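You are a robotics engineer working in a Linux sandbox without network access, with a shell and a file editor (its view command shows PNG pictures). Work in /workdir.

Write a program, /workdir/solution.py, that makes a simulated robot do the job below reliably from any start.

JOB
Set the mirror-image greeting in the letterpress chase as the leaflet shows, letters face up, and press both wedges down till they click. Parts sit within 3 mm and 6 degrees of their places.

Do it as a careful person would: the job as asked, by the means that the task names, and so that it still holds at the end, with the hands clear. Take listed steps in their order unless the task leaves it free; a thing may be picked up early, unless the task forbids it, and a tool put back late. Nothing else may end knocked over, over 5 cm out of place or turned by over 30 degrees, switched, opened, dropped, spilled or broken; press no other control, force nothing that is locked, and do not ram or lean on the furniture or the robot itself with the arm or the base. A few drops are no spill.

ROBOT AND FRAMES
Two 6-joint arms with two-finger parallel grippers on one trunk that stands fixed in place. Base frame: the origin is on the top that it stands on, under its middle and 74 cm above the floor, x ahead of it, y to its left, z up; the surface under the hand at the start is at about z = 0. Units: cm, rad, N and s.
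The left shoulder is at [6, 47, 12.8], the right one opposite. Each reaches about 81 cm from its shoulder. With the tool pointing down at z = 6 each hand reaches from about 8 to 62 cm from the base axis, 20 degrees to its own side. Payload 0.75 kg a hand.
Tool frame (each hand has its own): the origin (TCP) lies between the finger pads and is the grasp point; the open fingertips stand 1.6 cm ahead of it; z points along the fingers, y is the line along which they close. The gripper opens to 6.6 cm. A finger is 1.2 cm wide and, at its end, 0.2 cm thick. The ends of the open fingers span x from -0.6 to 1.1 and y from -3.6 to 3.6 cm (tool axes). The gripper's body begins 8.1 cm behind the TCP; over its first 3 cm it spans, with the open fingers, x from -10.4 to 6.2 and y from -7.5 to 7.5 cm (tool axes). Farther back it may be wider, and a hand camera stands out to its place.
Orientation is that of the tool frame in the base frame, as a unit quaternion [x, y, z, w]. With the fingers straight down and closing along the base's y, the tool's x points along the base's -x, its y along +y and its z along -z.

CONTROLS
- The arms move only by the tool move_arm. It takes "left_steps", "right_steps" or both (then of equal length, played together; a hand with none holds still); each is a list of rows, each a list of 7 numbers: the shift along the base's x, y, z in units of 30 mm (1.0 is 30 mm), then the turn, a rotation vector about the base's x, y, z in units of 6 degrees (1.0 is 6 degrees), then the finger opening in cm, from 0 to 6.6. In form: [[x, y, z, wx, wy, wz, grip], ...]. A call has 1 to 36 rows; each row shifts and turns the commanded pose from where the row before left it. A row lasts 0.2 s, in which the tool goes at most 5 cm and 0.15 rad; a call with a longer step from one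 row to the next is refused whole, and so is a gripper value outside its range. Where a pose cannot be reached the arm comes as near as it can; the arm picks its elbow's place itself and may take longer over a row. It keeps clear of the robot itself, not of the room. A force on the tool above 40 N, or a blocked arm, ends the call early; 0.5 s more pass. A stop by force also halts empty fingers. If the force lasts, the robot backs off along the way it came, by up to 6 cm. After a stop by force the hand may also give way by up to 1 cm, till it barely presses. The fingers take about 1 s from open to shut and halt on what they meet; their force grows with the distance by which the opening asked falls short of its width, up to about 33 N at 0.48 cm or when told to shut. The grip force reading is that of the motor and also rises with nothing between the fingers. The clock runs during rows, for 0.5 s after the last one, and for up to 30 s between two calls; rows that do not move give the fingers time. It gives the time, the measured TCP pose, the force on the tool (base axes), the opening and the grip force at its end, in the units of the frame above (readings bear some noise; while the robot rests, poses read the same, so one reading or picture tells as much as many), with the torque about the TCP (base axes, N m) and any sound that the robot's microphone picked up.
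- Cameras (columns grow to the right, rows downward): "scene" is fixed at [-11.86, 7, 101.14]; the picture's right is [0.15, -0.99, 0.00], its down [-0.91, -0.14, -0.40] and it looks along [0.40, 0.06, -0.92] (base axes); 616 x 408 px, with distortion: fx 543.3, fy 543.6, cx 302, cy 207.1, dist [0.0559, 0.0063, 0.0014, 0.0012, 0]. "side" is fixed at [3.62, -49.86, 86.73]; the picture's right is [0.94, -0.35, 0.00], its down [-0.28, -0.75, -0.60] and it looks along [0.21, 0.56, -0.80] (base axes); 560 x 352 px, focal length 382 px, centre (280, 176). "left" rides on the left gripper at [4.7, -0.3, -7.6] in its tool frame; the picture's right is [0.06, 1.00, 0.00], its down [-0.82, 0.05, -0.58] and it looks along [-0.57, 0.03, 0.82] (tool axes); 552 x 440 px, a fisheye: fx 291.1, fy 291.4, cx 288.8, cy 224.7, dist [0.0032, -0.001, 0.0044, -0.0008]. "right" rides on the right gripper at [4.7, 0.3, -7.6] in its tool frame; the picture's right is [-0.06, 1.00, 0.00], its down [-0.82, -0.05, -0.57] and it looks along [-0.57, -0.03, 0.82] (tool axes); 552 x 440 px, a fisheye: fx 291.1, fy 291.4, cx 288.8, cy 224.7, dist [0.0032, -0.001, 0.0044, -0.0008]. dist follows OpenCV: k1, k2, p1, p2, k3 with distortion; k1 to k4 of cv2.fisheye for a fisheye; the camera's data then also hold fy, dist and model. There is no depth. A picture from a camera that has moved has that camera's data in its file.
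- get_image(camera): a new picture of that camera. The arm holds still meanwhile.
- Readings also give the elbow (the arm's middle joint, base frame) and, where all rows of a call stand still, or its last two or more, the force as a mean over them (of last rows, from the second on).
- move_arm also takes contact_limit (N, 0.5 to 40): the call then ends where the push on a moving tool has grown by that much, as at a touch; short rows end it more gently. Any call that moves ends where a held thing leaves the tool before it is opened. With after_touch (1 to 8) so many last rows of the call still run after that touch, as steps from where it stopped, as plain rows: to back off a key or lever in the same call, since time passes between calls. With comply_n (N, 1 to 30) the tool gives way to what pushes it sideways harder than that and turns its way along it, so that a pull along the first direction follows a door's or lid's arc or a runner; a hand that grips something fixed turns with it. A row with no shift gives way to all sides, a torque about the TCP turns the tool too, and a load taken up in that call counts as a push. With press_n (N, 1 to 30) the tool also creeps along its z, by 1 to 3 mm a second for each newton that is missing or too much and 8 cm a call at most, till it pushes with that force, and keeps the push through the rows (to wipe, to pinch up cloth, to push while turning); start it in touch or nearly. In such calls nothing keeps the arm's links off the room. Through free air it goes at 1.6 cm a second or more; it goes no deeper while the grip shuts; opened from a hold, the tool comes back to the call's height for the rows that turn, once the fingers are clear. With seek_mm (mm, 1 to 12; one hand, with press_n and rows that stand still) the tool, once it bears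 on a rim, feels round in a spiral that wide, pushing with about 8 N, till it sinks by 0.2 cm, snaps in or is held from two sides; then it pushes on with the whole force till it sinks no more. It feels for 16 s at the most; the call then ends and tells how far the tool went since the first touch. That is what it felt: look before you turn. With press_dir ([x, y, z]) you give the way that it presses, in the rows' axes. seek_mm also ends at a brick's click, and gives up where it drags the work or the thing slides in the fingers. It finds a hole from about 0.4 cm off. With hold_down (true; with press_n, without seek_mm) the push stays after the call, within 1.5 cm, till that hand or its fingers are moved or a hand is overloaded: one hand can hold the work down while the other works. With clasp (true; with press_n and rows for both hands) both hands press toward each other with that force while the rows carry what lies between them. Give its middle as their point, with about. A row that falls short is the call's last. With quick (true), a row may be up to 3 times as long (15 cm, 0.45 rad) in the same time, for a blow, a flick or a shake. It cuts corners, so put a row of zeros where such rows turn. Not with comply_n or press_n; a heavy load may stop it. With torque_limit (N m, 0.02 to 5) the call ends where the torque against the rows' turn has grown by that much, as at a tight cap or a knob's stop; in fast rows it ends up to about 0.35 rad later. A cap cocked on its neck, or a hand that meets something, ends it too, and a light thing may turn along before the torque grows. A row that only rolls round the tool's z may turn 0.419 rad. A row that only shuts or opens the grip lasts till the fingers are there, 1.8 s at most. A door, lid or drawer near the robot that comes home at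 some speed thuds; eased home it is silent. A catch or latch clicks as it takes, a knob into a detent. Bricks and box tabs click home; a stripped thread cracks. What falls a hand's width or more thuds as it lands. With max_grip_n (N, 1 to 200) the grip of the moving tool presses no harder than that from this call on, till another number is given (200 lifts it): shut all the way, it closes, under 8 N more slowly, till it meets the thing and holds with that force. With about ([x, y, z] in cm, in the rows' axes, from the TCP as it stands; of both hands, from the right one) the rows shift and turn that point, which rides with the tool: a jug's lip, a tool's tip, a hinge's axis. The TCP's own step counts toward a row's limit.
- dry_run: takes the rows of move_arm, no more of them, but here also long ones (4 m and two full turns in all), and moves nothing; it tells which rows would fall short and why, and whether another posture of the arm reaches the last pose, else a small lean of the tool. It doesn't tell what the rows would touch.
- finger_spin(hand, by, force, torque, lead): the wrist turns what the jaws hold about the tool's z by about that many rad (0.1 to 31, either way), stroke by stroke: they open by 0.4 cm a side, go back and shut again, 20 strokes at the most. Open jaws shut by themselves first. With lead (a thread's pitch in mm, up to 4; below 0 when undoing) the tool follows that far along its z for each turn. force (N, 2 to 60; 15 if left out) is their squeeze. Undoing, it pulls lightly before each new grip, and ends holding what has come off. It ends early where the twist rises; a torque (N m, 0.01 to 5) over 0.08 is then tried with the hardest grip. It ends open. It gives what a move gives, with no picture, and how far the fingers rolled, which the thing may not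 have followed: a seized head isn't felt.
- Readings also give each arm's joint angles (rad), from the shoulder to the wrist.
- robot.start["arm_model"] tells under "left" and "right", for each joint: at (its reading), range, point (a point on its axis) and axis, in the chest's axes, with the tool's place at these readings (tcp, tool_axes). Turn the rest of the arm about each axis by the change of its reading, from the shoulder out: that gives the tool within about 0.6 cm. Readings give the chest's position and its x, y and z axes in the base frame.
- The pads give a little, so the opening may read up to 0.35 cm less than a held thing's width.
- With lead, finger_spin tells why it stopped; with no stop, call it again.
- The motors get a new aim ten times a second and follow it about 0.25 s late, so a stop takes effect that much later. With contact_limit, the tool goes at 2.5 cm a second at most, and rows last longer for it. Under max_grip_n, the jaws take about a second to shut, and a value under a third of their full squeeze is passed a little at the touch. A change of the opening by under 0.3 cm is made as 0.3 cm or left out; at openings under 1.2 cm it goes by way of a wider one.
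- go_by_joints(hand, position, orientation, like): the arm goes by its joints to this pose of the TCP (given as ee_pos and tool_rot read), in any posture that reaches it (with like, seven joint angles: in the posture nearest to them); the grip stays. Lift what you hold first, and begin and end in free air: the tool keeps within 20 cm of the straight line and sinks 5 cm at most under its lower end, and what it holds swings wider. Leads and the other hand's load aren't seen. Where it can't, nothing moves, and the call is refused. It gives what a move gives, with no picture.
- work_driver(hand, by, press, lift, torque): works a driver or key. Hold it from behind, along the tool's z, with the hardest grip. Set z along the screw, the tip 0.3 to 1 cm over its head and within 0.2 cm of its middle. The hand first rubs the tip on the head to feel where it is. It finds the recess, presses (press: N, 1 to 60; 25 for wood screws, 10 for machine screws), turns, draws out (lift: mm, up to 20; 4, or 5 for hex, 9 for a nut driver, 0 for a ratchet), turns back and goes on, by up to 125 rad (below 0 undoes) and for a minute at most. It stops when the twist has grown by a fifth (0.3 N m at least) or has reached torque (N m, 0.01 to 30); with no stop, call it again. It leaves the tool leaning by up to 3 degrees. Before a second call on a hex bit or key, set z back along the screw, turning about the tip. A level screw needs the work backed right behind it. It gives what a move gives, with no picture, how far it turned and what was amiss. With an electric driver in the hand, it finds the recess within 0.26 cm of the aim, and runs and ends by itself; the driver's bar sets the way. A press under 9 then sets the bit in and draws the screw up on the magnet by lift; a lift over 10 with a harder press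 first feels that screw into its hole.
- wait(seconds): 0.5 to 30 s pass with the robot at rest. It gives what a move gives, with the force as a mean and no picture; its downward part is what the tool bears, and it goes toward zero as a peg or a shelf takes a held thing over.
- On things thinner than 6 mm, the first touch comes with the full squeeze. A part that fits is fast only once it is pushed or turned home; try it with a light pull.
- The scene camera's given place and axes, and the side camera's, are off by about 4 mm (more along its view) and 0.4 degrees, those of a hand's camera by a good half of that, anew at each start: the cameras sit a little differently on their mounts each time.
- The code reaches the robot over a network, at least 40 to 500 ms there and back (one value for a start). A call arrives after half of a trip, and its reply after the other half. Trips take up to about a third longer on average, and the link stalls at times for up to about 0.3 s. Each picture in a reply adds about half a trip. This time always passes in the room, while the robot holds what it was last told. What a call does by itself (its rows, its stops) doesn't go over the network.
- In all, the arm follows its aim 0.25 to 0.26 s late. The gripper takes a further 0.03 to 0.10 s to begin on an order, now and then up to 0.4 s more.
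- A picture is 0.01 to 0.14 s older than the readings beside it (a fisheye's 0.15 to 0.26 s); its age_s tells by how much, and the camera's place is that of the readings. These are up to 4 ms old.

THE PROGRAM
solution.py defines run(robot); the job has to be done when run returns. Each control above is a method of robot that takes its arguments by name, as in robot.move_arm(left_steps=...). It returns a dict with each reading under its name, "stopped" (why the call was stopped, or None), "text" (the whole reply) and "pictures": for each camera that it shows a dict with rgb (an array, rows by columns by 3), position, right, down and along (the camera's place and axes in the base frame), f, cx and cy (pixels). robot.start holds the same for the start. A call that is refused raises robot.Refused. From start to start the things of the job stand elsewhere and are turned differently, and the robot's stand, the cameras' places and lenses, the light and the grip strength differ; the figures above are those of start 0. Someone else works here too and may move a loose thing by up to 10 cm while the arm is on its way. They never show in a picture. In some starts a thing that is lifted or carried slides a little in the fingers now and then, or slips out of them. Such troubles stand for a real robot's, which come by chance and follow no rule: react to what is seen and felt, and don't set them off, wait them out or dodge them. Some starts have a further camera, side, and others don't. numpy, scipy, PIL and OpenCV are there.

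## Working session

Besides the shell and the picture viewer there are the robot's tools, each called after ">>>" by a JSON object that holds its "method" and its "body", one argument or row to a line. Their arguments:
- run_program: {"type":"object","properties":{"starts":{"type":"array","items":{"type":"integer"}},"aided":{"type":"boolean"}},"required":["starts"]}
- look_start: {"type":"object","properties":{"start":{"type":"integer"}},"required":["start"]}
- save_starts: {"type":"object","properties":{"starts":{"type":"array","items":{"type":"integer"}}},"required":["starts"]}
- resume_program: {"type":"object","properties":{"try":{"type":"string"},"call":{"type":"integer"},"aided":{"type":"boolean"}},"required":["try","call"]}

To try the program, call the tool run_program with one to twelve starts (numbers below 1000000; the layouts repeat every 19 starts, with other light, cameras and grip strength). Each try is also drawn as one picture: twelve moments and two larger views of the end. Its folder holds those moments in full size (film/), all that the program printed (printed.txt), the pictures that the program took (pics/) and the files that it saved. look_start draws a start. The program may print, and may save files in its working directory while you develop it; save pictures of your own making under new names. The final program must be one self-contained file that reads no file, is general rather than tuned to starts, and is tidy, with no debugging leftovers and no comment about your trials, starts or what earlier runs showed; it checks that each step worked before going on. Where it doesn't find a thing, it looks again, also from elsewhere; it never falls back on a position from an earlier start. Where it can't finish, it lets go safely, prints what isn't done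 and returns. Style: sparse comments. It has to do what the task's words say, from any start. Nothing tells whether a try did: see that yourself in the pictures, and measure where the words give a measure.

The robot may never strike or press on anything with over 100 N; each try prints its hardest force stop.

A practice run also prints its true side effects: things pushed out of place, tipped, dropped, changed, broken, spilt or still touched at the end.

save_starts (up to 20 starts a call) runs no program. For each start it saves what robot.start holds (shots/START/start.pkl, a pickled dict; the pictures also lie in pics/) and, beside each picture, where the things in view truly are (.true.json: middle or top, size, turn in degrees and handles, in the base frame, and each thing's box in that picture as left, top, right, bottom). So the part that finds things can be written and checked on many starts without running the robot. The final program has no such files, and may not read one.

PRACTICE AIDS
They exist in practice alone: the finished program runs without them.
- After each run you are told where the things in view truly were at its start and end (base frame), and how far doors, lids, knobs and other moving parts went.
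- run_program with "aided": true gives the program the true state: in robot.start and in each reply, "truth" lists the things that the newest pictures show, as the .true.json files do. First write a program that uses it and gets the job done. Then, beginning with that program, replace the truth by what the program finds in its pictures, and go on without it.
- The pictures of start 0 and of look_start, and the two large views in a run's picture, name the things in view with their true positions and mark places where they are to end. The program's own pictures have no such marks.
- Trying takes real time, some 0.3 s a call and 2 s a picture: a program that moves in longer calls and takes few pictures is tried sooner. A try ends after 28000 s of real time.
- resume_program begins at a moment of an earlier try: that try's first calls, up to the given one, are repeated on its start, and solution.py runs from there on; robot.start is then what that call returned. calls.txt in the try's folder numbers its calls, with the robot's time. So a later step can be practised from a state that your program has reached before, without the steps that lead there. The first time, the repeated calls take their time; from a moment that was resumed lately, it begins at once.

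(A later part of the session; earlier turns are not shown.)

```bash
cd /workdir && cat src/head.py && cat src/arm.py && cat src/world.py
```

```text
"""Set the mirror-image THANK YOU in the letterpress chase and press both wedges home.

Known shapes are fitted to the edges in the hand cameras' pictures. One Kalman filter holds the poses of
all things together with the errors of the arms' readings and camera mounts. Lengths in cm, angles in rad.
"""
import collections
import contextlib
import itertools
import re

import cv2
import numpy as np
from scipy import ndimage
from scipy.spatial import ConvexHull
from scipy.spatial.transform import Rotation

# Block width, and the outline of its face in units of 0.1 mm.


# ---------------------------------------------------------------- the arms

MOVING_JOINTS = [0, 1, 3, 4, 5, 6]
JOINT_ERRORS = np.array([1.0, 0.8, 0.8, 2.5, 2.5, 3.5]) * DEG
JOINT_FRICTION = np.array([2.3, 12, 6.5, 1.3, 2.5, 2.2]) * 1e-3
PLAY = np.array([0.08, 0.08, 0.08, 0.3 * DEG, 0.3 * DEG, 0.3 * DEG])
MOUNT_ERRORS = np.array([0.25, 0.2, 0.35, 0.25 * DEG, 0.25 * DEG, 0.25 * DEG])
TIP = pose((0.44, 0, 1.56))
OPEN = 6.6
ROW_UNITS = np.array([3, 3, 3, 6 * DEG, 6 * DEG, 6 * DEG])


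def tool_at(tip, yaw, lean=0.0):
    """Tool pose with the fingertips at tip, closing along the y of yaw, and leant about that line."""
    return pose(tip, Z * yaw) @ pose(w=Y * (np.pi + lean)) @ inv(TIP)


def tip_of(T):
    return (T @ TIP)[..., :3, 3]


def closing_yaw(T):
    return np.arctan2(-T[..., 0, 1], T[..., 1, 1])


def shifted(T, by):
    return pose(by) @ T


def raised(T, height):
    """The tool pose T with its fingertips no lower than height."""
    T = np.array(T)
    T[..., 2, 3] += np.maximum(height - tip_of(T)[..., 2], 0)
    return T


def difference(a, b):
    return np.r_[a[:3, 3] - b[:3, 3], rotvec(a[:3, :3] @ b[:3, :3].T)]


def read_pose(reply, side):
    T = pose(reply[side + "_ee_pos"])
    T[:3, :3] = Rotation.from_quat(reply[side + "_tool_rot"]).as_matrix()
    return T


class Joints(Frame):
    """The tool where the readings put it once each joint's constant error is added."""

    def __init__(self, flt, parent, start, side):
        model = start["arm_model"][side]
        chest = from_axes(start["chest position"], np.transpose(start["chest axes"]))
        self.home = np.array(model["at"])[MOVING_JOINTS]
        self.pivots = apply(chest, model["point"])[MOVING_JOINTS]
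        self.axes = unit(np.array(model["axis"]) @ chest[:3, :3].T)[MOVING_JOINTS]
        self.rest = chest @ from_axes(model["tcp"], np.transpose(model["tool_axes"]))
        self.error, self.q, self.reading = np.zeros(6), self.home, self.rest
        super().__init__(flt, parent, self.rest, JOINT_ERRORS)

    def forward(self, q):
        T, screws = np.eye(4), []
        for pivot, axis, angle in zip(self.pivots, self.axes, q - self.home):
            screws.append(np.r_[np.cross(apply(T, pivot), T[:3, :3] @ axis), T[:3, :3] @ axis])
            turn = pose(w=axis * angle)
            turn[:3, 3] = pivot - turn[:3, :3] @ pivot
            T = T @ turn
        return T @ self.rest, np.array(screws).T

    def solve(self, goal, q, tilt=20, free=1.0):
        weight = np.array([1, 1, 1, tilt, tilt, 20])
        for _ in range(30):
            T, J = self.forward(q)
            miss = difference(goal, T) * weight
            if norm(miss) < 1e-3:
                break
            J[:3] += np.cross(J[3:].T, T[:3, 3]).T
            J *= weight[:, None] * free
            step = np.linalg.solve(J.T @ J + 0.3 * np.eye(6), J.T @ miss)
            q = q + step / max(1, np.abs(step).max() / 0.4)
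        return q

    def nudge(self, step):
        self.error = self.error + step
        self.T = self.forward(self.q + self.error)[0] @ inv(self.forward(self.q)[0]) @ self.reading

    def own_twist(self):
        return self.forward(self.q + self.error)[1]


class Arm:
    def __init__(self, robot, flt, side):
        self.robot, self.side = robot, side
        self.base = Frame(flt, sd=[0.4, 0.4, 0.4, 0.002, 0.002, 0.002])
        self.joints = Joints(flt, self.base, robot.start, side)
        self.tool = Frame(flt, self.joints, sd=PLAY)
        self.command = read_pose(robot.start, side)
        self.mount = inv(self.command) @ camera_pose(robot.start["pictures"][side])
        self.camera = Frame(flt, self.tool, self.mount, MOUNT_ERRORS)
        self.fingers = Fingers(flt, self.tool)
        self.shoulder, elbow, _, wrist = self.joints.pivots[1:5]
        self.links = norm(elbow - self.shoulder), norm(wrist - elbow), norm(self.joints.rest[:3, 3] - wrist)
        self.outward = np.sign(self.shoulder[1])
        self.grip, self.held, self.sag, self.clicks = OPEN, None, np.zeros(6), 0
        self.take(robot.start)

    def take(self, reply):
        self.reply, self.width = reply, reply[self.side + "_grip_width"]
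        self.clicks += bool(re.search("heard:.*(snap|click)", reply.get("text", "")))
        self.locate(read_pose(reply, self.side), np.array(reply[self.side + "_joint angles"])[MOVING_JOINTS])

    def locate(self, reading, q):
        joints = self.joints
        q = joints.solve(reading, q)
        keep = np.exp(-norm(q - joints.q) / 0.25)
        self.tool.loosen(PLAY * np.sqrt(1 - keep ** 2), keep)
        self.tool.T = pose(self.tool.T[:3, 3] * keep, rotvec(self.tool.T) * keep)
        joints.q, joints.reading = q, reading
        joints.nudge(0)

    @property
    def T(self):
        return self.tool.world()

    def wrist(self, T):
        return T[..., :3, 3] - self.links[2] * T[..., :3, 2] - self.shoulder

    def heading(self, T):
        wrist = self.wrist(T)
        return np.arctan2(wrist[..., 1], wrist[..., 0])

    def roll(self, T):
        return wrap(closing_yaw(T) - self.heading(T))

    def strain(self, T):
        """Cost of poses: stretched out, rolled far, or with the elbow swung out beside the robot."""
        upper, fore, _ = self.links
        wrist, roll = self.wrist(T), np.abs(self.roll(T))
        flat, d = norm(wrist[..., :2]), norm(wrist)
        bend = np.arccos(np.clip((upper ** 2 + d ** 2 - fore ** 2) / (2 * upper * d), -1, 1))
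        elbow = upper * np.cos(np.arctan2(wrist[..., 2], flat) + bend) * wrist[..., 1] / flat * self.outward
        cost = 0.15 * np.maximum(d - 53, 0) ** 2 + 6 * np.maximum(elbow - 1.2, 0) ** 2 + 0.1 * roll
        cost += np.maximum(roll / DEG - 150, 0) ** 2 / 50
        return cost + 1e3 * ((d < 14) | (d > upper + fore - 1.5) | (roll > 167 * DEG))

    def angles_for(self, T):
        """The joint readings at which the tool is truly at T."""
        joints = self.joints
        q = joints.q.copy()
        q[0] -= self.outward * (self.heading(T) - self.heading(joints.reading))
        q[5] += self.outward * (self.roll(T) - self.roll(joints.reading))
        return joints.solve(inv(self.base.T) @ T @ inv(self.tool.T), q) - joints.error

    def path(self, a, b, count=None, pace=4.0):
        """Poses along the straight line from a to b, rolling the way that the wrist can."""
        yaws = [self.heading(T) + self.roll(T) for T in (a, b)]
        rests = [rot(-Z * yaw) @ T[:3, :3] for yaw, T in zip(yaws, (a, b))]
        tilt, turn, shift = rotvec(rests[1] @ rests[0].T), yaws[1] - yaws[0], b[:3, 3] - a[:3, 3]
        count = count or int(max(norm(shift) / pace, (abs(turn) + norm(tilt)) / 0.14)) + 1
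        poses = np.array([pose(a[:3, 3] + shift * s, Z * (yaws[0] + turn * s)) @ pose(w=tilt * s)
                          for s in np.linspace(0, 1, count + 1)])
        poses[:, :3, :3] = poses[:, :3, :3] @ rests[0]
        return poses

    def rows(self, poses):
        return [[*map(float, difference(b, a) / ROW_UNITS), self.grip] for a, b in zip(poses, poses[1:])]

    def can_reach(self, T):
        """Ask whether the tool could come down to T from over the middle of the table."""
        middle = shifted(T, np.array([30, 15 * self.outward, 12]) - tip_of(T))
        poses = raised(self.T, 12), middle, raised(T, 7), shifted(T, -0.3 * Z)
        goals = [self.command] + [self.joints.forward(self.angles_for(T))[0] for T in poses]
        rows = [row for a, b in zip(goals, goals[1:]) for row in self.rows(self.path(a, b, 3))]
        try:
            answer = self.robot.dry_run(**{self.side + "_steps": rows})["text"]
        except self.robot.Refused:
            return True
        return not re.search(rf"fall short: row [\d, ]*\b{len(rows)}\b", answer)

    def anchor(self):
        """Command the pose that is read, so that the steps from here on add up to known aims."""
        names = "_ee_pos", "_tool_rot", "_joint angles"
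        position, orientation, like = ([float(x) for x in self.reply[self.side + name]] for name in names)
        self.command = read_pose(self.reply, self.side)
        with contextlib.suppress(self.robot.Refused):
            self.take(self.robot.go_by_joints(hand=self.side, position=position, orientation=orientation, like=like))

    def send(self, aims, rest=1, **options):
        """Pass through the aims, each given as joint angles. True unless the move was cut short."""
        rows = []
        for q in aims:
            start, self.command = self.command, self.joints.forward(q)[0]
            rows += self.rows(self.path(start, self.command, pace=4.8))
        rows += [[0.0] * 6 + [self.grip]] * rest
        for i in range(0, len(rows), 36):
            self.take(self.robot.move_arm(**{self.side + "_steps": rows[i:i + 36]}, **options))
            done = not self.reply["stopped"] and "out of reach" not in self.reply["text"]
            if not done or "press_n" in options:
                self.anchor()
                break
        return done

    def go(self, T, grip=None, pace=3.5, touching=False, **options):
        """One straight move to T, allowing for the joints' sag and friction."""
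        self.grip = self.grip if grip is None else float(np.clip(grip, 0, OPEN))
        joints = self.joints
        start, goal = joints.q, self.angles_for(T)
        end = joints.forward(goal)[0]
        if abs(goal - start)[1] < 0.004 and abs(goal - start).max() < 0.03:
            end = joints.forward(joints.solve(end, start, 3, np.arange(6) != 1))[0]
        angles = [start]
        for step in self.path(joints.reading, end, pace=pace)[1:]:
            angles.append(joints.solve(step, angles[-1]))
        ways = np.clip(np.diff(angles, axis=0) / 1e-3, -1, 1)
        aims = angles + self.sag + JOINT_FRICTION * np.r_[ways[:1], ways]
        done = self.send(aims[int(len(aims) < 3):], **options)
        if done and not touching:
            lag, moved = aims[-1] - joints.q, joints.q - start
            sliding = (moved * ways[-1] > 1e-3) & (np.abs(ways[-1]) == 1)
            sag = np.where(sliding, lag - JOINT_FRICTION * ways[-1], lag + np.clip(self.sag - lag, -JOINT_FRICTION, JOINT_FRICTION))
            self.sag = self.sag + (sag - self.sag) * (0.9 if norm(moved) > 0.2 else 0.6)
        return done

    def miss(self, T):
        off = np.abs(difference(T @ TIP, self.T @ TIP))
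        return max(norm(off[:2]), off[2] / 1.5, 5 * norm(off[3:]))

    def excess(self, T):
        return tip_of(self.T)[2] - tip_of(T)[2]

    def settle(self, T, tolerance):
        """Repeat the move until the fingertips are within tolerance of where T puts them; false if kept from it."""
        sag = self.sag
        for blocked in (0.9, 0.5, 0.5):
            if self.miss(T) > tolerance and not self.go(T, pace=1.3) or self.excess(T) > blocked:
                break
        else:
            if self.miss(T) < tolerance + 0.25:
                return True
        self.sag = sag
        self.relax()
        return False

    def relax(self):
        """Aim where the arm is, so that it no longer pushes."""
        self.send([self.joints.q + self.sag])

    def set_grip(self, width):
        self.grip = float(np.clip(width, 0, OPEN))
        self.send([], 1 + int(abs(width - self.width) / 1.6))


# ---------------------------------------------------------------- keeping track of things

WORKPLACE = (0, -42), (66, 54)
SURE_OF_LUGS = 600
IN_HAND = [0.2, 0.08, 0.2, 2 * DEG, 4 * DEG, 2 * DEG]


class World:
    """What is known of the chase, the parts and the arms, kept up to date from pictures."""

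    def __init__(self, robot):
        self.robot, self.filter = robot, Filter()
        self.arms = [Arm(robot, self.filter, side) for side in ("left", "right")]
        self.chase = Chase(self.filter)
        self.parts = {name: Part(self.filter, name) for name in (*GLYPHS, *BARS, *WEDGES)}
        self.spots, self.report, self.lug_votes = [], {}, 0.0

    def bodies(self):
        return [b for b in (self.chase, *self.parts.values()) if b.known]

    def in_chase(self):
        return [p for p in self.parts.values() if p.known and p.parent is self.chase]

    def picture(self, camera):
        return View(self.robot.get_image(camera=camera)["pictures"][camera])

    def find_fingers(self, arm, view):
        """The dark outline of the open fingers shows how the hand's camera sits."""
        view.T = arm.camera.world()
        arm.fingers.open_to(arm.width, True)
        e = view.edges([arm.fingers])
        outward = e["normal"] * np.where(e["a"] == FINGER, 2, -2)[:, None]
        shifts = grid(span(0.7, 0.05), span(0.7, 0.05), span(1.3, 0.1))
        uv = view.project(apply(arm.T, e["local"]) - (shifts @ view.T[:3, :3].T)[:, None])
        contrast = np.log((sample(view.light, uv + outward) + 0.04) / (sample(view.light, uv - outward) + 0.04))
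        arm.camera.T = arm.camera.T @ pose(shifts[np.clip(contrast, 0.2, 0.9).sum(1).argmax()])
        self.filter.P, self.report = fit(view, arm.camera, [arm.fingers], 0, reaches=(3, 2))

    def look(self, arm, *wanted):
        """Bring all that shows up to date, and search for the wanted bodies if they have moved. True if they show."""
        view = self.view = self.picture(arm.side)
        arm.locate(view.T @ inv(arm.mount), arm.joints.q)
        view.T = arm.camera.world()
        arm.fingers.open_to(arm.width, arm.held is None and arm.width > max(1, arm.grip - 0.2))
        for body in self.bodies():
            body.loosen(self.drift(body) * view.inside(view.project(body.world()[:3, 3]), -40))
        self.track(view, arm)
        for body in wanted:
            if body.known and self.report[body][1] < 0.7:
                self.recover(view, arm, body)
        for part in self.in_chase():
            if part not in wanted and self.seen(self.chase) and self.report[part][0] >= 20 and self.report[part][1] < 0.65:
                self.recover(view, arm, part)
            missing = self.seen(self.chase) and self.report[part][0] >= 20 and self.report[part][1] < 0.45
            part.missed = 0 if self.seen(part) else part.missed + missing
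        if self.seen(self.chase) and self.lug_votes < SURE_OF_LUGS:
            self.turn_chase(view, arm)
        self.detect(view, arm)
        return all(map(self.seen, wanted))

    def drift(self, body):
        if body.parent not in (None, self.chase):
            return np.array([0.04, 0.02, 0.04, 0.5 * DEG, 1 * DEG, 0.5 * DEG])
        return level(0.03, 0.1) if body is self.chase else level(0.03, 0.5)

    def track(self, view, arm):
        """Fit from where things are expected, and from where their colours suggest; leave out what fits ill."""
        bodies, saved = self.bodies() + [arm.fingers], self.filter.save()
        fits = []
        for guess in [0] + align(view, arm.camera, bodies):
            P, self.report = fit(view, arm.camera, bodies, guess)
            doubtful = [b for b in self.bodies() if self.doubt(b)]
            if doubtful:
                self.filter.restore(saved)
                P, self.report = fit(view, arm.camera, bodies, guess, doubtful)
            found = sum(count * share for count, share in self.report.values())
            fits.append((found * (0.95 if fits else 1), P, self.report, self.filter.save()))
            self.filter.restore(saved)
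        _, self.filter.P, self.report, saved = max(fits, key=first)
        self.filter.restore(saved)

    def seen(self, body):
        expected, share = self.report.get(body, (0, 0))
        return body.known and expected >= 10 and share >= 0.55

    def doubt(self, body):
        return self.report[body][0] >= 10 and not self.seen(body)

    def refit(self, view, arm, body, T, sd):
        """Fit one body afresh from the pose T, and keep that if more of its edges are found than before."""
        saved, before = self.filter.save(), (self.filter.P.copy(), self.report)
        count, share = self.report.get(body, (0, 0)) if body.known else (0, 0)
        body.reset(body.parent, inv(body.parent.world()) @ T if body.parent else T, sd)
        body.known = True
        bodies = self.bodies() + [arm.fingers]
        muted = [b for b in bodies if b is not body and b.parent is not body]
        self.filter.P, self.report = fit(view, arm.camera, bodies, 0, muted, (6, 4, 2))
        better = self.report[body][1] > share + 0.05 and np.prod(self.report[body]) > count * share
        if self.seen(body) and better and (body.parent is not self.chase or self.fits_in(body)):
            return True
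        self.filter.restore(saved)
        self.filter.P, self.report = before
        return False

    def fits_in(self, part):
        """A part in the chase has to show well, and cannot overlap its neighbours."""
        points = apply(part.world(), grid((-1, 0, 1), (-1, 0, 1), [0]) * (part.size / 2 - 0.25) + 0.7 * Z)
        others = [b for b in (self.chase, *self.in_chase()) if b is not part and self.seen(b)]
        return self.report[part][1] > 0.7 and all(b.clearance(points).min() > -0.15 for b in others)

    def recover(self, view, arm, body):
        """Search round a body that does not show well where it was thought to be."""
        T = body.world()
        depth = view.render([b for b in self.bodies() if body not in (b, b.parent)] + [arm.fingers])[0]
        if body is self.chase:
            searches, sd = [flat_steps(12, 1, span(40, 5) * DEG), flat_steps(1, 0.25, span(5, 1) * DEG)], level(0.5, 2)
        elif body is arm.held:
            pivot = inv(T) @ arm.T @ TIP
            slides = poses_of(grid(span(0.9, 0.15), [0], span(0.6, 0.15), [0], span(24, 4) * DEG, [0]))
            searches, sd = [pivot @ slides @ inv(pivot)], IN_HAND
        else:
            searches, sd = [flat_steps(1.2, 0.15, span(24, 4) * DEG)], level(0.3, 5)
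        if self.refit(view, arm, body, T, sd) and self.report[body][1] > 0.7:
            return
        for steps in searches:
            score, T = view.search(body, T, steps, depth)
        if score > 0.5:
            self.refit(view, arm, body, T, sd)

    def lose(self, part):
        part.reset(None, part.world(), 0)
        part.known, part.missed = False, 0
        self.spots.insert(0, part.T[:3, 3])

    def turn_chase(self, view, arm):
        """The lugs tell which way round the chase lies."""
        chase, others = self.chase, self.bodies()[1:] + [arm.fingers]
        poses, shown = [chase.T, chase.T @ pose(w=Z * np.pi)], []
        for chase.T in poses:
            shown.append(view.render([chase] + others)[1])
        lugs = [(a == IRON) & (b == STEEL) for a, b in (shown, shown[::-1])]
        bed = (shown[0] == STEEL) & (shown[1] == STEEL)
        if bed.any():
            dark = (view.light < 0.62 * np.median(view.light[bed])) - 0.5
            self.lug_votes += dark[lugs[0]].sum() - dark[lugs[1]].sum()
        chase.T, self.lug_votes = poses[int(self.lug_votes < 0)], abs(self.lug_votes)

    def detect(self, view, arm):
        """Name the patches that no known part explains, and note the rest as spots to look at."""
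        depth, material = view.render(self.bodies() + [arm.fingers])
        for outline, mask, whole in view.blobs(material):
            spot = view.ground(outline.mean(0), 1.2)
            if norm(spot - view.eye) > 36:
                continue
            found = self.identify(view, outline, mask, depth) if whole else None
            if found:
                part, T = found
                self.refit(view, arm, part, T, level(1.5, 8))
            self.note(spot)

    def note(self, spot):
        if (spot[:2] > WORKPLACE[0]).all() and (spot[:2] < WORKPLACE[1]).all() and all(norm(spot - s) > 3 for s in self.spots):
            self.spots.append(spot)
        self.spots = [s for s in self.spots if not any(p.known and p.distance(s) < 1.3 for p in self.parts.values())]

    def identify(self, view, outline, mask, depth):
        loose = [p for p in self.parts.values() if not p.known or p.parent is None and not self.seen(p)]
        orange = view.looks[ORANGE][mask].mean() > 0.6
        names = WEDGES if orange else ("first long bar", "short bar", "A")
        share, T, like = max(((*view.overlay(self.parts[n], outline, 0), self.parts[n]) for n in names), key=first)
        if share < 0.72:
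            return None
        if like.material != WOOD:
            twins = [p for p in loose if (p.size == like.size).all() and share > 0.8]
            twins = [p for p in twins if not p.known or norm(p.T[:3, 3] - T[:3, 3]) < 12]
            return (min(twins, key=lambda p: p.known), T) if twins else None
        steps = flat_steps(0.2, 0.2, np.arange(0, 360, 10) * DEG)
        rough = sorted(((*view.search(self.parts[n], T, steps, depth), self.parts[n]) for n in GLYPHS), key=first)
        steps = flat_steps(0.16, 0.08, span(6, 3) * DEG)
        fine = sorted(((*view.search(p, T, steps, depth), p) for _, T, p in rough[-4:]), key=first)
        score, T, part = fine[-1]
        T = max((score, T), view.search(part, T @ pose(w=Z * np.pi), steps, depth), key=first)[1]
        return (part, T) if score > 0.6 and score > fine[-2][0] + 0.08 and part in loose else None
```

```bash
cd /workdir && cat src/plan.py && sed -n 1,330p src/see.py
```

```text
# ---------------------------------------------------------------- finding things and getting about

ROOM = np.arange(-20.0, 90), np.arange(-80.0, 80)
HAND = np.array([[-10.4, 3, -8.1], [-10.4, -3, -8.1], [-12.5, 0, -12], [6.2, 3, -8.1], [6.2, -3, -8.1],
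                 [2, 7.5, -8.1], [2, -7.5, -8.1], [-4, 7.5, -8.1], [-4, -7.5, -8.1], [0, 0, 1.6]])
BASE_RADIUS, POST_RADIUS = 9.5, 4.0
TRAVEL = 6.2


class Stuck(Exception):
    pass


class Scout(World):
    """Moves the hands about clear of the room, and looks for things."""

    def __init__(self, robot):
        super().__init__(robot)
        self.room = np.full([len(axis) for axis in ROOM], -20, np.float32)
        self.clutter, self.parked = np.zeros(self.room.shape, bool), set()

    def intrusion(self, points):
        """How far the points lie within what stands round the free part of the table."""
        return sample(self.room, points[..., 1::-1] - [ROOM[1][0], ROOM[0][0]])

    def cost(self, arm, T):
        hand = HAND @ np.swapaxes(T[..., :3, :3], -1, -2) + T[..., None, :3, 3]
        return arm.strain(T) + 1.1 * np.maximum(self.intrusion(hand).max(-1) + 1.5, 0) ** 2

    def make_way(self, arm):
        for other in self.arms:
            if other is not arm and other not in self.parked:
                self.park(other)

    def travel(self, arm, goal, grip=None):
        self.make_way(arm)
        return self.fly(arm, goal, grip)

    def fly(self, arm, goal, grip):
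        """Lift, then go to goal; round by a point in the open if the straight way is tight."""
        self.parked.discard(arm)
        height = min(TRAVEL, tip_of(goal)[2])
        if tip_of(arm.T)[2] < height - 0.8:
            arm.go(raised(arm.T, height), pace=2)
        start, direct = arm.T, arm.path(arm.T, goal, 8)
        bearable = self.cost(arm, direct[[0, -1]]).max() + 1.5
        ways = [(self.cost(arm, direct).max(), [goal])]
        if ways[0][0] > bearable:
            for T, (x, y) in itertools.product(direct[::2], grid([22, 30, 38], arm.outward * np.array([2, 14, 26]))):
                via = shifted(T, [x - T[0, 3], y - T[1, 3], 0])
                worst = self.cost(arm, np.r_[arm.path(start, via, 5), arm.path(via, goal, 5)]).max()
                ways.append((max(worst, bearable) + 0.01 * norm(via[:3, 3] - T[:3, 3]), [via, goal]))
        return all(arm.go(T, grip) for T in min(ways, key=first)[1])

    def park(self, arm):
        tip = (31, 40, 19) if arm.outward > 0 else (23, -33, 25)
        self.fly(arm, tool_at(tip, -arm.outward * 20 * DEG), OPEN)
        self.parked.add(arm)

    def viewpoint(self, arm, point, height, roll=None):
        """The cost and the pose of a good view of a point."""
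        back = unit((arm.shoulder - point) * [1, 1, 0])
        poses = np.array([tool_at([*(point + back * d)[:2], height], yaw, lean) for d in range(-8, 21, 4)
                          for yaw in np.arange(0, 360, 20) * DEG for lean in span(20, 20) * DEG])
        cameras = poses @ arm.mount
        ray = np.einsum("nji,nj->ni", cameras[:, :3, :3], point - cameras[:, :3, 3])
        aside = ray[:, :2] / np.maximum(ray[:, 2:], 1) - [0, -0.35]
        turn = arm.roll(poses) - (arm.roll(arm.T) if roll is None else roll)
        cost = self.cost(arm, poses) + norm(aside * [2.5, 7]) ** 2 + 0.15 * norm(ray)
        cost += np.abs(turn) * (0.3 if roll is None else 3) + 8 * (1 + poses[:, 2, 2])
        return cost.min(), poses[cost.argmin()]

    def inspect(self, point, *wanted, height=12, arm=None, roll=None):
        views = [(*self.viewpoint(a, point, height, roll), a) for a in ([arm] if arm else self.arms)]
        cost, T, arm = min(views, key=lambda v: v[0] + 4 * (v[2] in self.parked))
        if cost > 60:
            return False
        self.travel(arm, T, None if arm.held else OPEN)
        return self.look(arm, *wanted)

    def circle(self, point):
        """Slanting pictures of a point from four sides."""
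        routes = []
        for arm in self.arms:
            poses = np.array([tool_at((0, 0, 0), yaw, lean) for yaw in np.arange(0, 360, 15) * DEG for lean in span(15, 15) * DEG])
            cameras = poses @ arm.mount
            poses[:, :3, 3] += point - cameras[:, :3, 3] - 19 * cameras[:, :3, 2]
            poses, sights = raised(poses, TRAVEL + 2), cameras[:, :2, 2]
            cost, chosen, total = self.cost(arm, poses) + 20 * (norm(sights) - 0.65) ** 2, [], 4 * (arm in self.parked)
            for _ in range(4):
                chosen.append(poses[cost.argmin()])
                total += cost.min()
                cost = cost + 40 * np.maximum(unit(sights) @ unit(sights[cost.argmin()]), 0) ** 2
            routes.append((total, arm, sorted(chosen, key=arm.roll)))
        _, arm, poses = min(routes, key=first)
        for T in poses:
            self.travel(arm, T, OPEN)
            self.look(arm)
            yield self.view, arm

    def overview(self):
        """Clear the scene camera's view; note the chase, the loose things and what stands round them."""
        for arm in self.arms:
            self.park(arm)
        view = self.picture("scene")
        depth = np.full(view.light.shape, 1e3, np.float32)
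        score, T = view.search(self.chase, pose((32, 3, 0)), flat_steps(28, 1.3, np.arange(0, 180, 10) * DEG), depth)
        score, T = view.search(self.chase, T, flat_steps(1.2, 0.3, span(9, 1.5) * DEG), depth)
        if not self.chase.known or self.chase.distance(T[:3, 3]) > -4:
            self.chase.reset(None, T, level(1.2, 2.5))
            self.chase.known, self.lug_votes = True, 0.0
        for view in (view, View(self.robot.start["pictures"]["scene"])):
            self.map_room(view)
            for outline, _, _ in view.blobs(view.render([self.chase])[1]):
                self.note(view.ground(outline.mean(0), 1.2))

    def map_room(self, view):
        """Large patches that are neither table nor robot are things to keep clear of."""
        cells = grid(*ROOM, [0]).reshape(*self.room.shape, 3)
        uv = view.project(cells)
        vivid = np.hypot(view.warmth - 0.2, 2 * view.hue) > 0.33
        odd = sample(np.maximum(view.looks[STEEL], vivid), uv) > 0.5
        self.clutter |= odd & view.inside(uv) & (cells[..., 0] > 8)
        self.clutter &= np.min([body.distance(cells) for body in self.bodies()], axis=0) > 2
        patches = ndimage.binary_opening(self.clutter, disc(2))
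        large = ndimage.binary_opening(ndimage.binary_closing(patches, disc(2)), disc(4))
        fringe = ndimage.binary_opening(ndimage.binary_closing(self.clutter, disc(1)), disc(2))
        large = ndimage.binary_dilation(large, disc(1), iterations=12, mask=fringe | large)
        bases = np.min([norm((cells - arm.shoulder)[..., :2]) for arm in self.arms], axis=0) < BASE_RADIUS
        blocked = large | ndimage.binary_closing(large, disc(4)) | bases | (norm(cells) < POST_RADIUS)
        self.room = np.float32(ndimage.distance_transform_edt(blocked) - ndimage.distance_transform_edt(~blocked))

    def calibrate(self, arm):
        for height, roll in ((17, 0), (14, 80), (12, -60)):
            self.inspect(self.chase.T[:3, 3], self.chase, height=height, arm=arm, roll=roll * DEG * arm.outward)
        self.map_room(self.picture("scene"))

    def find(self, parts):
        """Look at the unexplained spots, then all over the table, until the parts are known."""
        sweep = [p for p in grid(np.arange(16, 56, 16), np.arange(-24, 46, 16), [1.2]) if self.intrusion(p) < 0]
        for height, roll, further in ((11, None, []), (16, None, sweep), (8, 1.5, []), (13, -1, sweep)):
            visited = []
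            while not all(p.known for p in parts):
                active = min(self.arms, key=lambda a: a in self.parked)
                spots = [s for s in self.spots + further if self.intrusion(s) < 2 and all(norm(s - v) > 2 for v in visited)]
                if not spots or len(visited) > 30:
                    break
                visited.append(min(spots, key=lambda s: norm(s - tip_of(active.T)) + 100 * (s[1] * active.outward < -6)))
                self.inspect(visited[-1], height=height, roll=roll)
            else:
                return
            # What is missing may have been taken for something like it.
            missing = {p.material for p in parts if not p.known}
            for part in self.parts.values():
                if further and part.known and part.parent is None and part.material in missing:
                    self.lose(part)
            self.overview()
        raise Stuck("could not find: " + ", ".join(p.name for p in parts if not p.known))
LINES = (("K", "N", "A", "H", "T"), ("heart", "U", "O", "Y", "flower"))
EITHER_WAY_UP = ("H", "O", "flower")
BLOCK_DEPTH, BLOCK_BODY, BLOCK_FACE = 3.0, 2.1, 2.3
BARS = {"first long bar": 12.2, "second long bar": 12.2, "short bar": 9.2}
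BAR_SIDE = 1.6
WEDGES = {"long wedge": 5.4, "short wedge": 4.2}
WEDGE_WIDTH, WEDGE_HEIGHT = 2.4, 2.1

# The chase's x runs along the lines and its y towards the first line, as in the leaflet's view from above.
OUTER, INNER, RIM, BED = (9.6, 7.3), (8.21, 5.91), 2.0, 0.8
LUGS = (((-5.59, -5.91), (-4.83, -4.84)), ((0.75, -5.91), (1.51, -4.84)),
        ((7.14, -1.73), (8.21, -0.97)), ((7.14, 3.42), (8.21, 4.17)))
LUG_TOP = 1.9

# One finger in the tool frame, with the gripper shut: the blade, and the knuckle behind it.
BLADE = np.array([[0.95, 0, 1.57], [-0.07, 0, 1.54], [-2.46, 0.66, -5], [1.77, 1.75, -2.5],
                  [0.95, 0.02, 1.57], [2.25, 0.65, -5], [2.25, 2.8, -5], [-2.46, 2.8, -5]])
KNUCKLE = ((-2.7, 0.7, -8.5), (2.8, 14, -4.4))

TABLE, STEEL, IRON, FINGER, WOOD, BROWN, ORANGE, INK = range(8)
WARM = 0.34
X, Y, Z = np.eye(3)
DEG = np.pi / 180


# ---------------------------------------------------------------- geometry

def rot(w):
    return cv2.Rodrigues(np.asarray(w, float))[0]


def rotvec(R):
    return Rotation.from_matrix(R[:3, :3]).as_rotvec()


def pose(p=(0, 0, 0), w=(0, 0, 0)):
    T = np.eye(4)
    T[:3, :3], T[:3, 3] = rot(w), p
    return T


def from_axes(p, R):
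    u, _, vt = np.linalg.svd(np.asarray(R, float))
    T = pose(p)
    T[:3, :3] = u @ vt
    return T


def inv(T):
    return np.linalg.inv(T)


def apply(T, points):
    return np.asarray(points, float) @ T[:3, :3].T + T[:3, 3]


def yaw_of(T):
    return np.arctan2(T[1, 0], T[0, 0])


def wrap(angle, period=2 * np.pi):
    return (angle + period / 2) % period - period / 2


def norm(v):
    return np.linalg.norm(v, axis=-1)


def unit(v):
    return v / np.maximum(norm(v), 1e-12)[..., None]


def soft(x):
    return 1 / (1 + np.exp(-np.clip(x, -20, 20)))


def span(half, step):
    n = int(half / step + 1e-6)
    return np.arange(-n, n + 1) * step


def grid(*axes):
    return np.stack(np.meshgrid(*axes, indexing="ij"), -1).reshape(-1, len(axes)).astype(float)


def box(lo, hi):
    return np.array(list(itertools.product(*zip(lo, hi))), float)


def box_edges(corners):
    return [(corners[a], corners[b]) for a in range(8) for b in range(a) if a ^ b in (1, 2, 4)]


def along(segments, step):
    """Evenly spaced points on the segments, with their tangents."""
    points, tangents = [np.zeros((0, 3))], [np.zeros((0, 3))]
    for a, b in segments:
        n = max(1, round(norm(b - a) / step))
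        points.append(a + (np.arange(n)[:, None] + 0.5) / n * (b - a))
        tangents.append(np.tile(unit(b - a), (n, 1)))
    return np.concatenate(points), np.concatenate(tangents)


def loop(corners):
    return list(zip(corners, np.roll(corners, -1, axis=0)))


def rectangle(x, y, z):
    return loop(np.array([[x, y, z], [-x, y, z], [-x, -y, z], [x, -y, z]], float))


def solid(corners, material):
    planes = ConvexHull(corners).equations
    planes = planes[np.unique(planes.round(4) + 0.0, axis=0, return_index=True)[1]]
    middle = corners.mean(0)
    return planes, material, middle, norm(corners - middle).max()


def outlines(name):
    return [np.array([p.split(",") for p in ring.split()], float) / 100 for ring in GLYPHS[name][1].split("/")]


def wood_at(name, points):
    """Share of bare wood round each point of a block's face."""
    face = np.ones((400, 400), np.float32)
    cv2.fillPoly(face, [np.round(ring * 100 + 200).astype(np.int32) for ring in outlines(name)], 0)
    return sample(cv2.GaussianBlur(face, (0, 0), 6), points[:, :2] * 100 + 200)


# ---------------------------------------------------------------- the filter and the things in it

class Filter:
    """Joint covariance of the small errors, six each, of all frames."""

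    def __init__(self):
        self.frames, self.P = [], np.zeros((0, 0))

    def add(self, frame):
        self.frames.append(frame)
        self.P = np.pad(self.P, (0, 6))
        return slice(len(self.P) - 6, len(self.P))

    def nudge(self, step):
        for frame in self.frames:
            frame.nudge(step[frame.slot])

    def save(self):
        return [dict(vars(frame)) for frame in self.frames]

    def restore(self, saved):
        for frame, state in zip(self.frames, saved):
            vars(frame).update(state)


class Frame:
    def __init__(self, flt, parent=None, T=np.eye(4), sd=0):
        self.filter, self.slot = flt, flt.add(self)
        self.reset(parent, T, sd)

    def reset(self, parent, T, sd):
        self.parent, self.T = parent, T.copy()
        self.loosen(sd, keep=0)

    def loosen(self, sd, keep=1.0):
        P = self.filter.P
        P[self.slot] *= keep
        P[:, self.slot] *= keep
        P[self.slot, self.slot] += np.diag(np.ones(6) * np.square(sd))

    def nudge(self, step):
        T = pose(self.T[:3, 3] + step[:3])
        T[:3, :3] = rot(step[3:]) @ self.T[:3, :3]
        self.T = T

    def world(self):
        return self.parent.world() @ self.T if self.parent else self.T

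    def own_twist(self):
        R = self.parent.world()[:3, :3] if self.parent else np.eye(3)
        return np.block([[R, np.cross(self.world()[:3, 3], R.T).T], [np.zeros((3, 3)), R]])

    def twist(self):
        """How the frame moves in the world for each entry of the filter's state."""
        M = self.parent.twist() if self.parent else np.zeros((6, len(self.filter.P)))
        M[:, self.slot] = self.own_twist()
        return M


def level(shift, turn):
    """Spread of something that lies flat."""
    return np.array([shift, shift, 0, 0, 0, turn * DEG])


class Body(Frame):
    def __init__(self, flt, name, solids, edges, step=0.35):
        super().__init__(flt)
        self.name, self.solids, self.known = name, solids, False
        self.points, self.tangents = along(edges, step)
        self.relief = np.zeros(len(self.points), bool)

    def distance(self, points):
        """How far the points lie outside the body's footprint."""
        return (np.abs(apply(inv(self.world()), points)[..., :2]) - self.size[:2] / 2).max(-1)

    def clearance(self, points):
        local = apply(inv(self.world()), points)
        return np.min([(local @ planes[:, :3].T + planes[:, 3]).max(-1) for planes, *_ in self.solids], axis=0)


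class Chase(Body):
    size = np.array([*OUTER, RIM / 2]) * 2

    def __init__(self, flt):
        (a, b), (x, y) = OUTER, INNER
        lugs = [box((*lo, BED), (*hi, LUG_TOP)) for lo, hi in LUGS]
        walls = [box((-a, y, 0), (a, b, RIM)), box((-a, -b, 0), (a, -y, RIM)),
                 box((-a, -y, 0), (-x, y, RIM)), box((x, -y, 0), (a, y, RIM))]
        solids = [solid(v, IRON) for v in walls + lugs] + [solid(box((-x, -y, 0), (x, y, BED)), STEEL)]
        shapes = [box((-a, -b, 0.08), (a, b, RIM)), box((-x, -y, BED - 0.03), (x, y, RIM))] + lugs
        super().__init__(flt, "chase", solids, [e for v in shapes for e in box_edges(v)], 0.45)
        rings = [(rectangle(a - 0.7, b - 0.7, RIM), IRON), (rectangle(x - 1.8, y - 1.8, BED), STEEL),
                 (rectangle(a + 1.2, b + 1.2, 0), TABLE)]
        rings = [(along(edges, 1.8)[0], material) for edges, material in rings]
        self.skin = np.concatenate([p for p, _ in rings])
        self.coat = np.concatenate([np.full(len(p), m) for p, m in rings])
        self.probes = self.skin, self.coat


class Part(Body):
    """Origin in the middle of the underside; x along a bar or wedge, y up the letter."""

    def __init__(self, flt, name):
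        if name in GLYPHS:
            self.size, self.material = np.array([GLYPHS[name][0], BLOCK_DEPTH, BLOCK_BODY]), WOOD
        elif name in BARS:
            self.size, self.material = np.array([BARS[name], BAR_SIDE, BAR_SIDE]), BROWN
        else:
            self.size, self.material = np.array([WEDGES[name], WEDGE_WIDTH, WEDGE_HEIGHT]), ORANGE
        self.period = np.pi if name in EITHER_WAY_UP or name not in GLYPHS else 2 * np.pi
        x, y, z = self.size * [0.5, 0.5, 1]
        corners = box((-x, -y, 0.23), (x, y, z))
        if self.material == ORANGE:
            corners[::2, :2] -= np.sign(corners[::2, :2]) * 0.09
        super().__init__(flt, name, [solid(corners, self.material)], box_edges(corners))
        self.corners, self.missed = corners, 0
        rim = along(rectangle(x - 0.2, y - 0.2, z - 0.3), 2.2)[0]
        self.probes = rim, np.full(len(rim), INK)
        if self.material == WOOD:
            rings = [np.c_[ring, np.full(len(ring), BLOCK_FACE)] for ring in outlines(name)]
            points, tangents = along([e for ring in rings for e in loop(ring) if norm(e[1] - e[0]) > 0.28], 0.3)
            self.relief = np.r_[self.relief, np.ones(len(points), bool)]
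            self.points, self.tangents = np.r_[self.points, points], np.r_[self.tangents, tangents]
            self.skin = grid(span(x - 0.05, 0.18), span(y - 0.05, 0.18), [BLOCK_FACE - 0.08])
            self.wood = wood_at(name, self.skin)
        else:
            top, foot = (along(rectangle(x - d, y - d, h), 0.5)[0] for d, h in ((0.15, z), (0.3, 0.35)))
            self.skin = np.r_[top, foot]
            self.coat = np.r_[np.full(len(top), self.material), np.full(len(foot), INK)]


class Fingers(Body):
    def __init__(self, flt, tool):
        super().__init__(flt, "fingers", [], [])
        self.parent, self.known = tool, True
        self.probes = np.zeros((0, 3)), np.zeros(0, int)

    def open_to(self, width, measure):
        sides = [(v + [0, width / 2, 0]) * [1, s, 1] for s in (1, -1) for v in (BLADE, box(*KNUCKLE))]
        self.solids = [solid(v, FINGER) for v in sides]
        edges = [(v[a], v[a] + share * (v[b] - v[a])) for v in sides[::2]
                 for a, b, share in ((0, 1, 1), (1, 2, 0.6), (0, 3, 0.7))]
        self.points, self.tangents = along(edges if measure else [], 0.2)
        self.relief = np.zeros(len(self.points), bool)


# ---------------------------------------------------------------- pictures

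def sample(image, uv):
    flat = uv.reshape(-1, 2).astype(np.float32)
    padded = np.pad(flat, ((0, 1000 - len(flat) % 1000), (0, 0))).reshape(-1, 1000, 2)
    out = cv2.remap(image, padded, None, cv2.INTER_LINEAR, borderMode=cv2.BORDER_REPLICATE)
    return out.reshape((-1,) + image.shape[2:])[:len(flat)].reshape(uv.shape[:-1] + image.shape[2:])


def camera_pose(picture):
    return from_axes(picture["position"], np.array([picture["right"], picture["down"], picture["along"]]).T)


def tones(colour):
    """Brightness, warmth (red against blue) and redness (red against green), with the table as white."""
    r, g, b = np.moveaxis(np.maximum(colour, 0) + 0.03, -1, 0)
    return colour.mean(-1), np.log(r / b), np.log(r / g)


def woodiness(colour):
    return colour[..., 1] - 0.6 * colour[..., 2]


class View:
    def __init__(self, picture):
        self.T = camera_pose(picture)
        self.fisheye = picture.get("model") == "fisheye"
        self.focal = np.array([picture["f"], picture.get("fy", picture["f"])])
        self.centre = np.array([picture["cx"], picture["cy"]])
        self.k = np.asarray(picture.get("dist", np.zeros(5)), float)
        rgb = np.asarray(picture["rgb"], np.float32)[..., :3]
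        self.height, self.width = rgb.shape[:2]
        pixels = cv2.GaussianBlur(rgb, (0, 0), 2)[::4, ::4].reshape(-1, 3) + 1
        pixels = pixels[pixels.mean(1) > 0.5 * np.percentile(pixels.mean(1), 75)]
        warmth = np.log(pixels[:, 0] / pixels[:, 2])
        self.image = rgb / np.median(pixels[warmth < np.percentile(warmth, 8) + 0.07], axis=0)
        smooth = cv2.GaussianBlur(self.image, (0, 0), 0.8)
        self.light, self.warmth, red = tones(smooth)
        self.wood, self.hue = woodiness(smooth), red - 0.47 * self.warmth
        warm = soft((self.warmth - WARM + 0.07 * soft((0.33 - self.light) / 0.05)) / 0.035)
        reddish = soft(self.hue / 0.015)
        orange = soft((red - 0.56) / 0.025)
        blue = soft((0.09 - self.warmth) / 0.015) * soft((self.light - 0.4) / 0.04)
        dark = soft((0.72 - self.light) / 0.06)
        self.looks = {TABLE: blue, STEEL: (1 - blue) * (1 - dark * (1 - warm)), IRON: (1 - blue) * (1 - warm) * dark,
                      BROWN: warm * reddish * (1 - orange), ORANGE: warm * orange, INK: warm}

    @property
    def eye(self):
        return self.T[:3, 3]

    def lens(self, v):
        k = self.k
        if self.fisheye:
            r = np.hypot(v[..., 0], v[..., 1]) + 1e-9
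```

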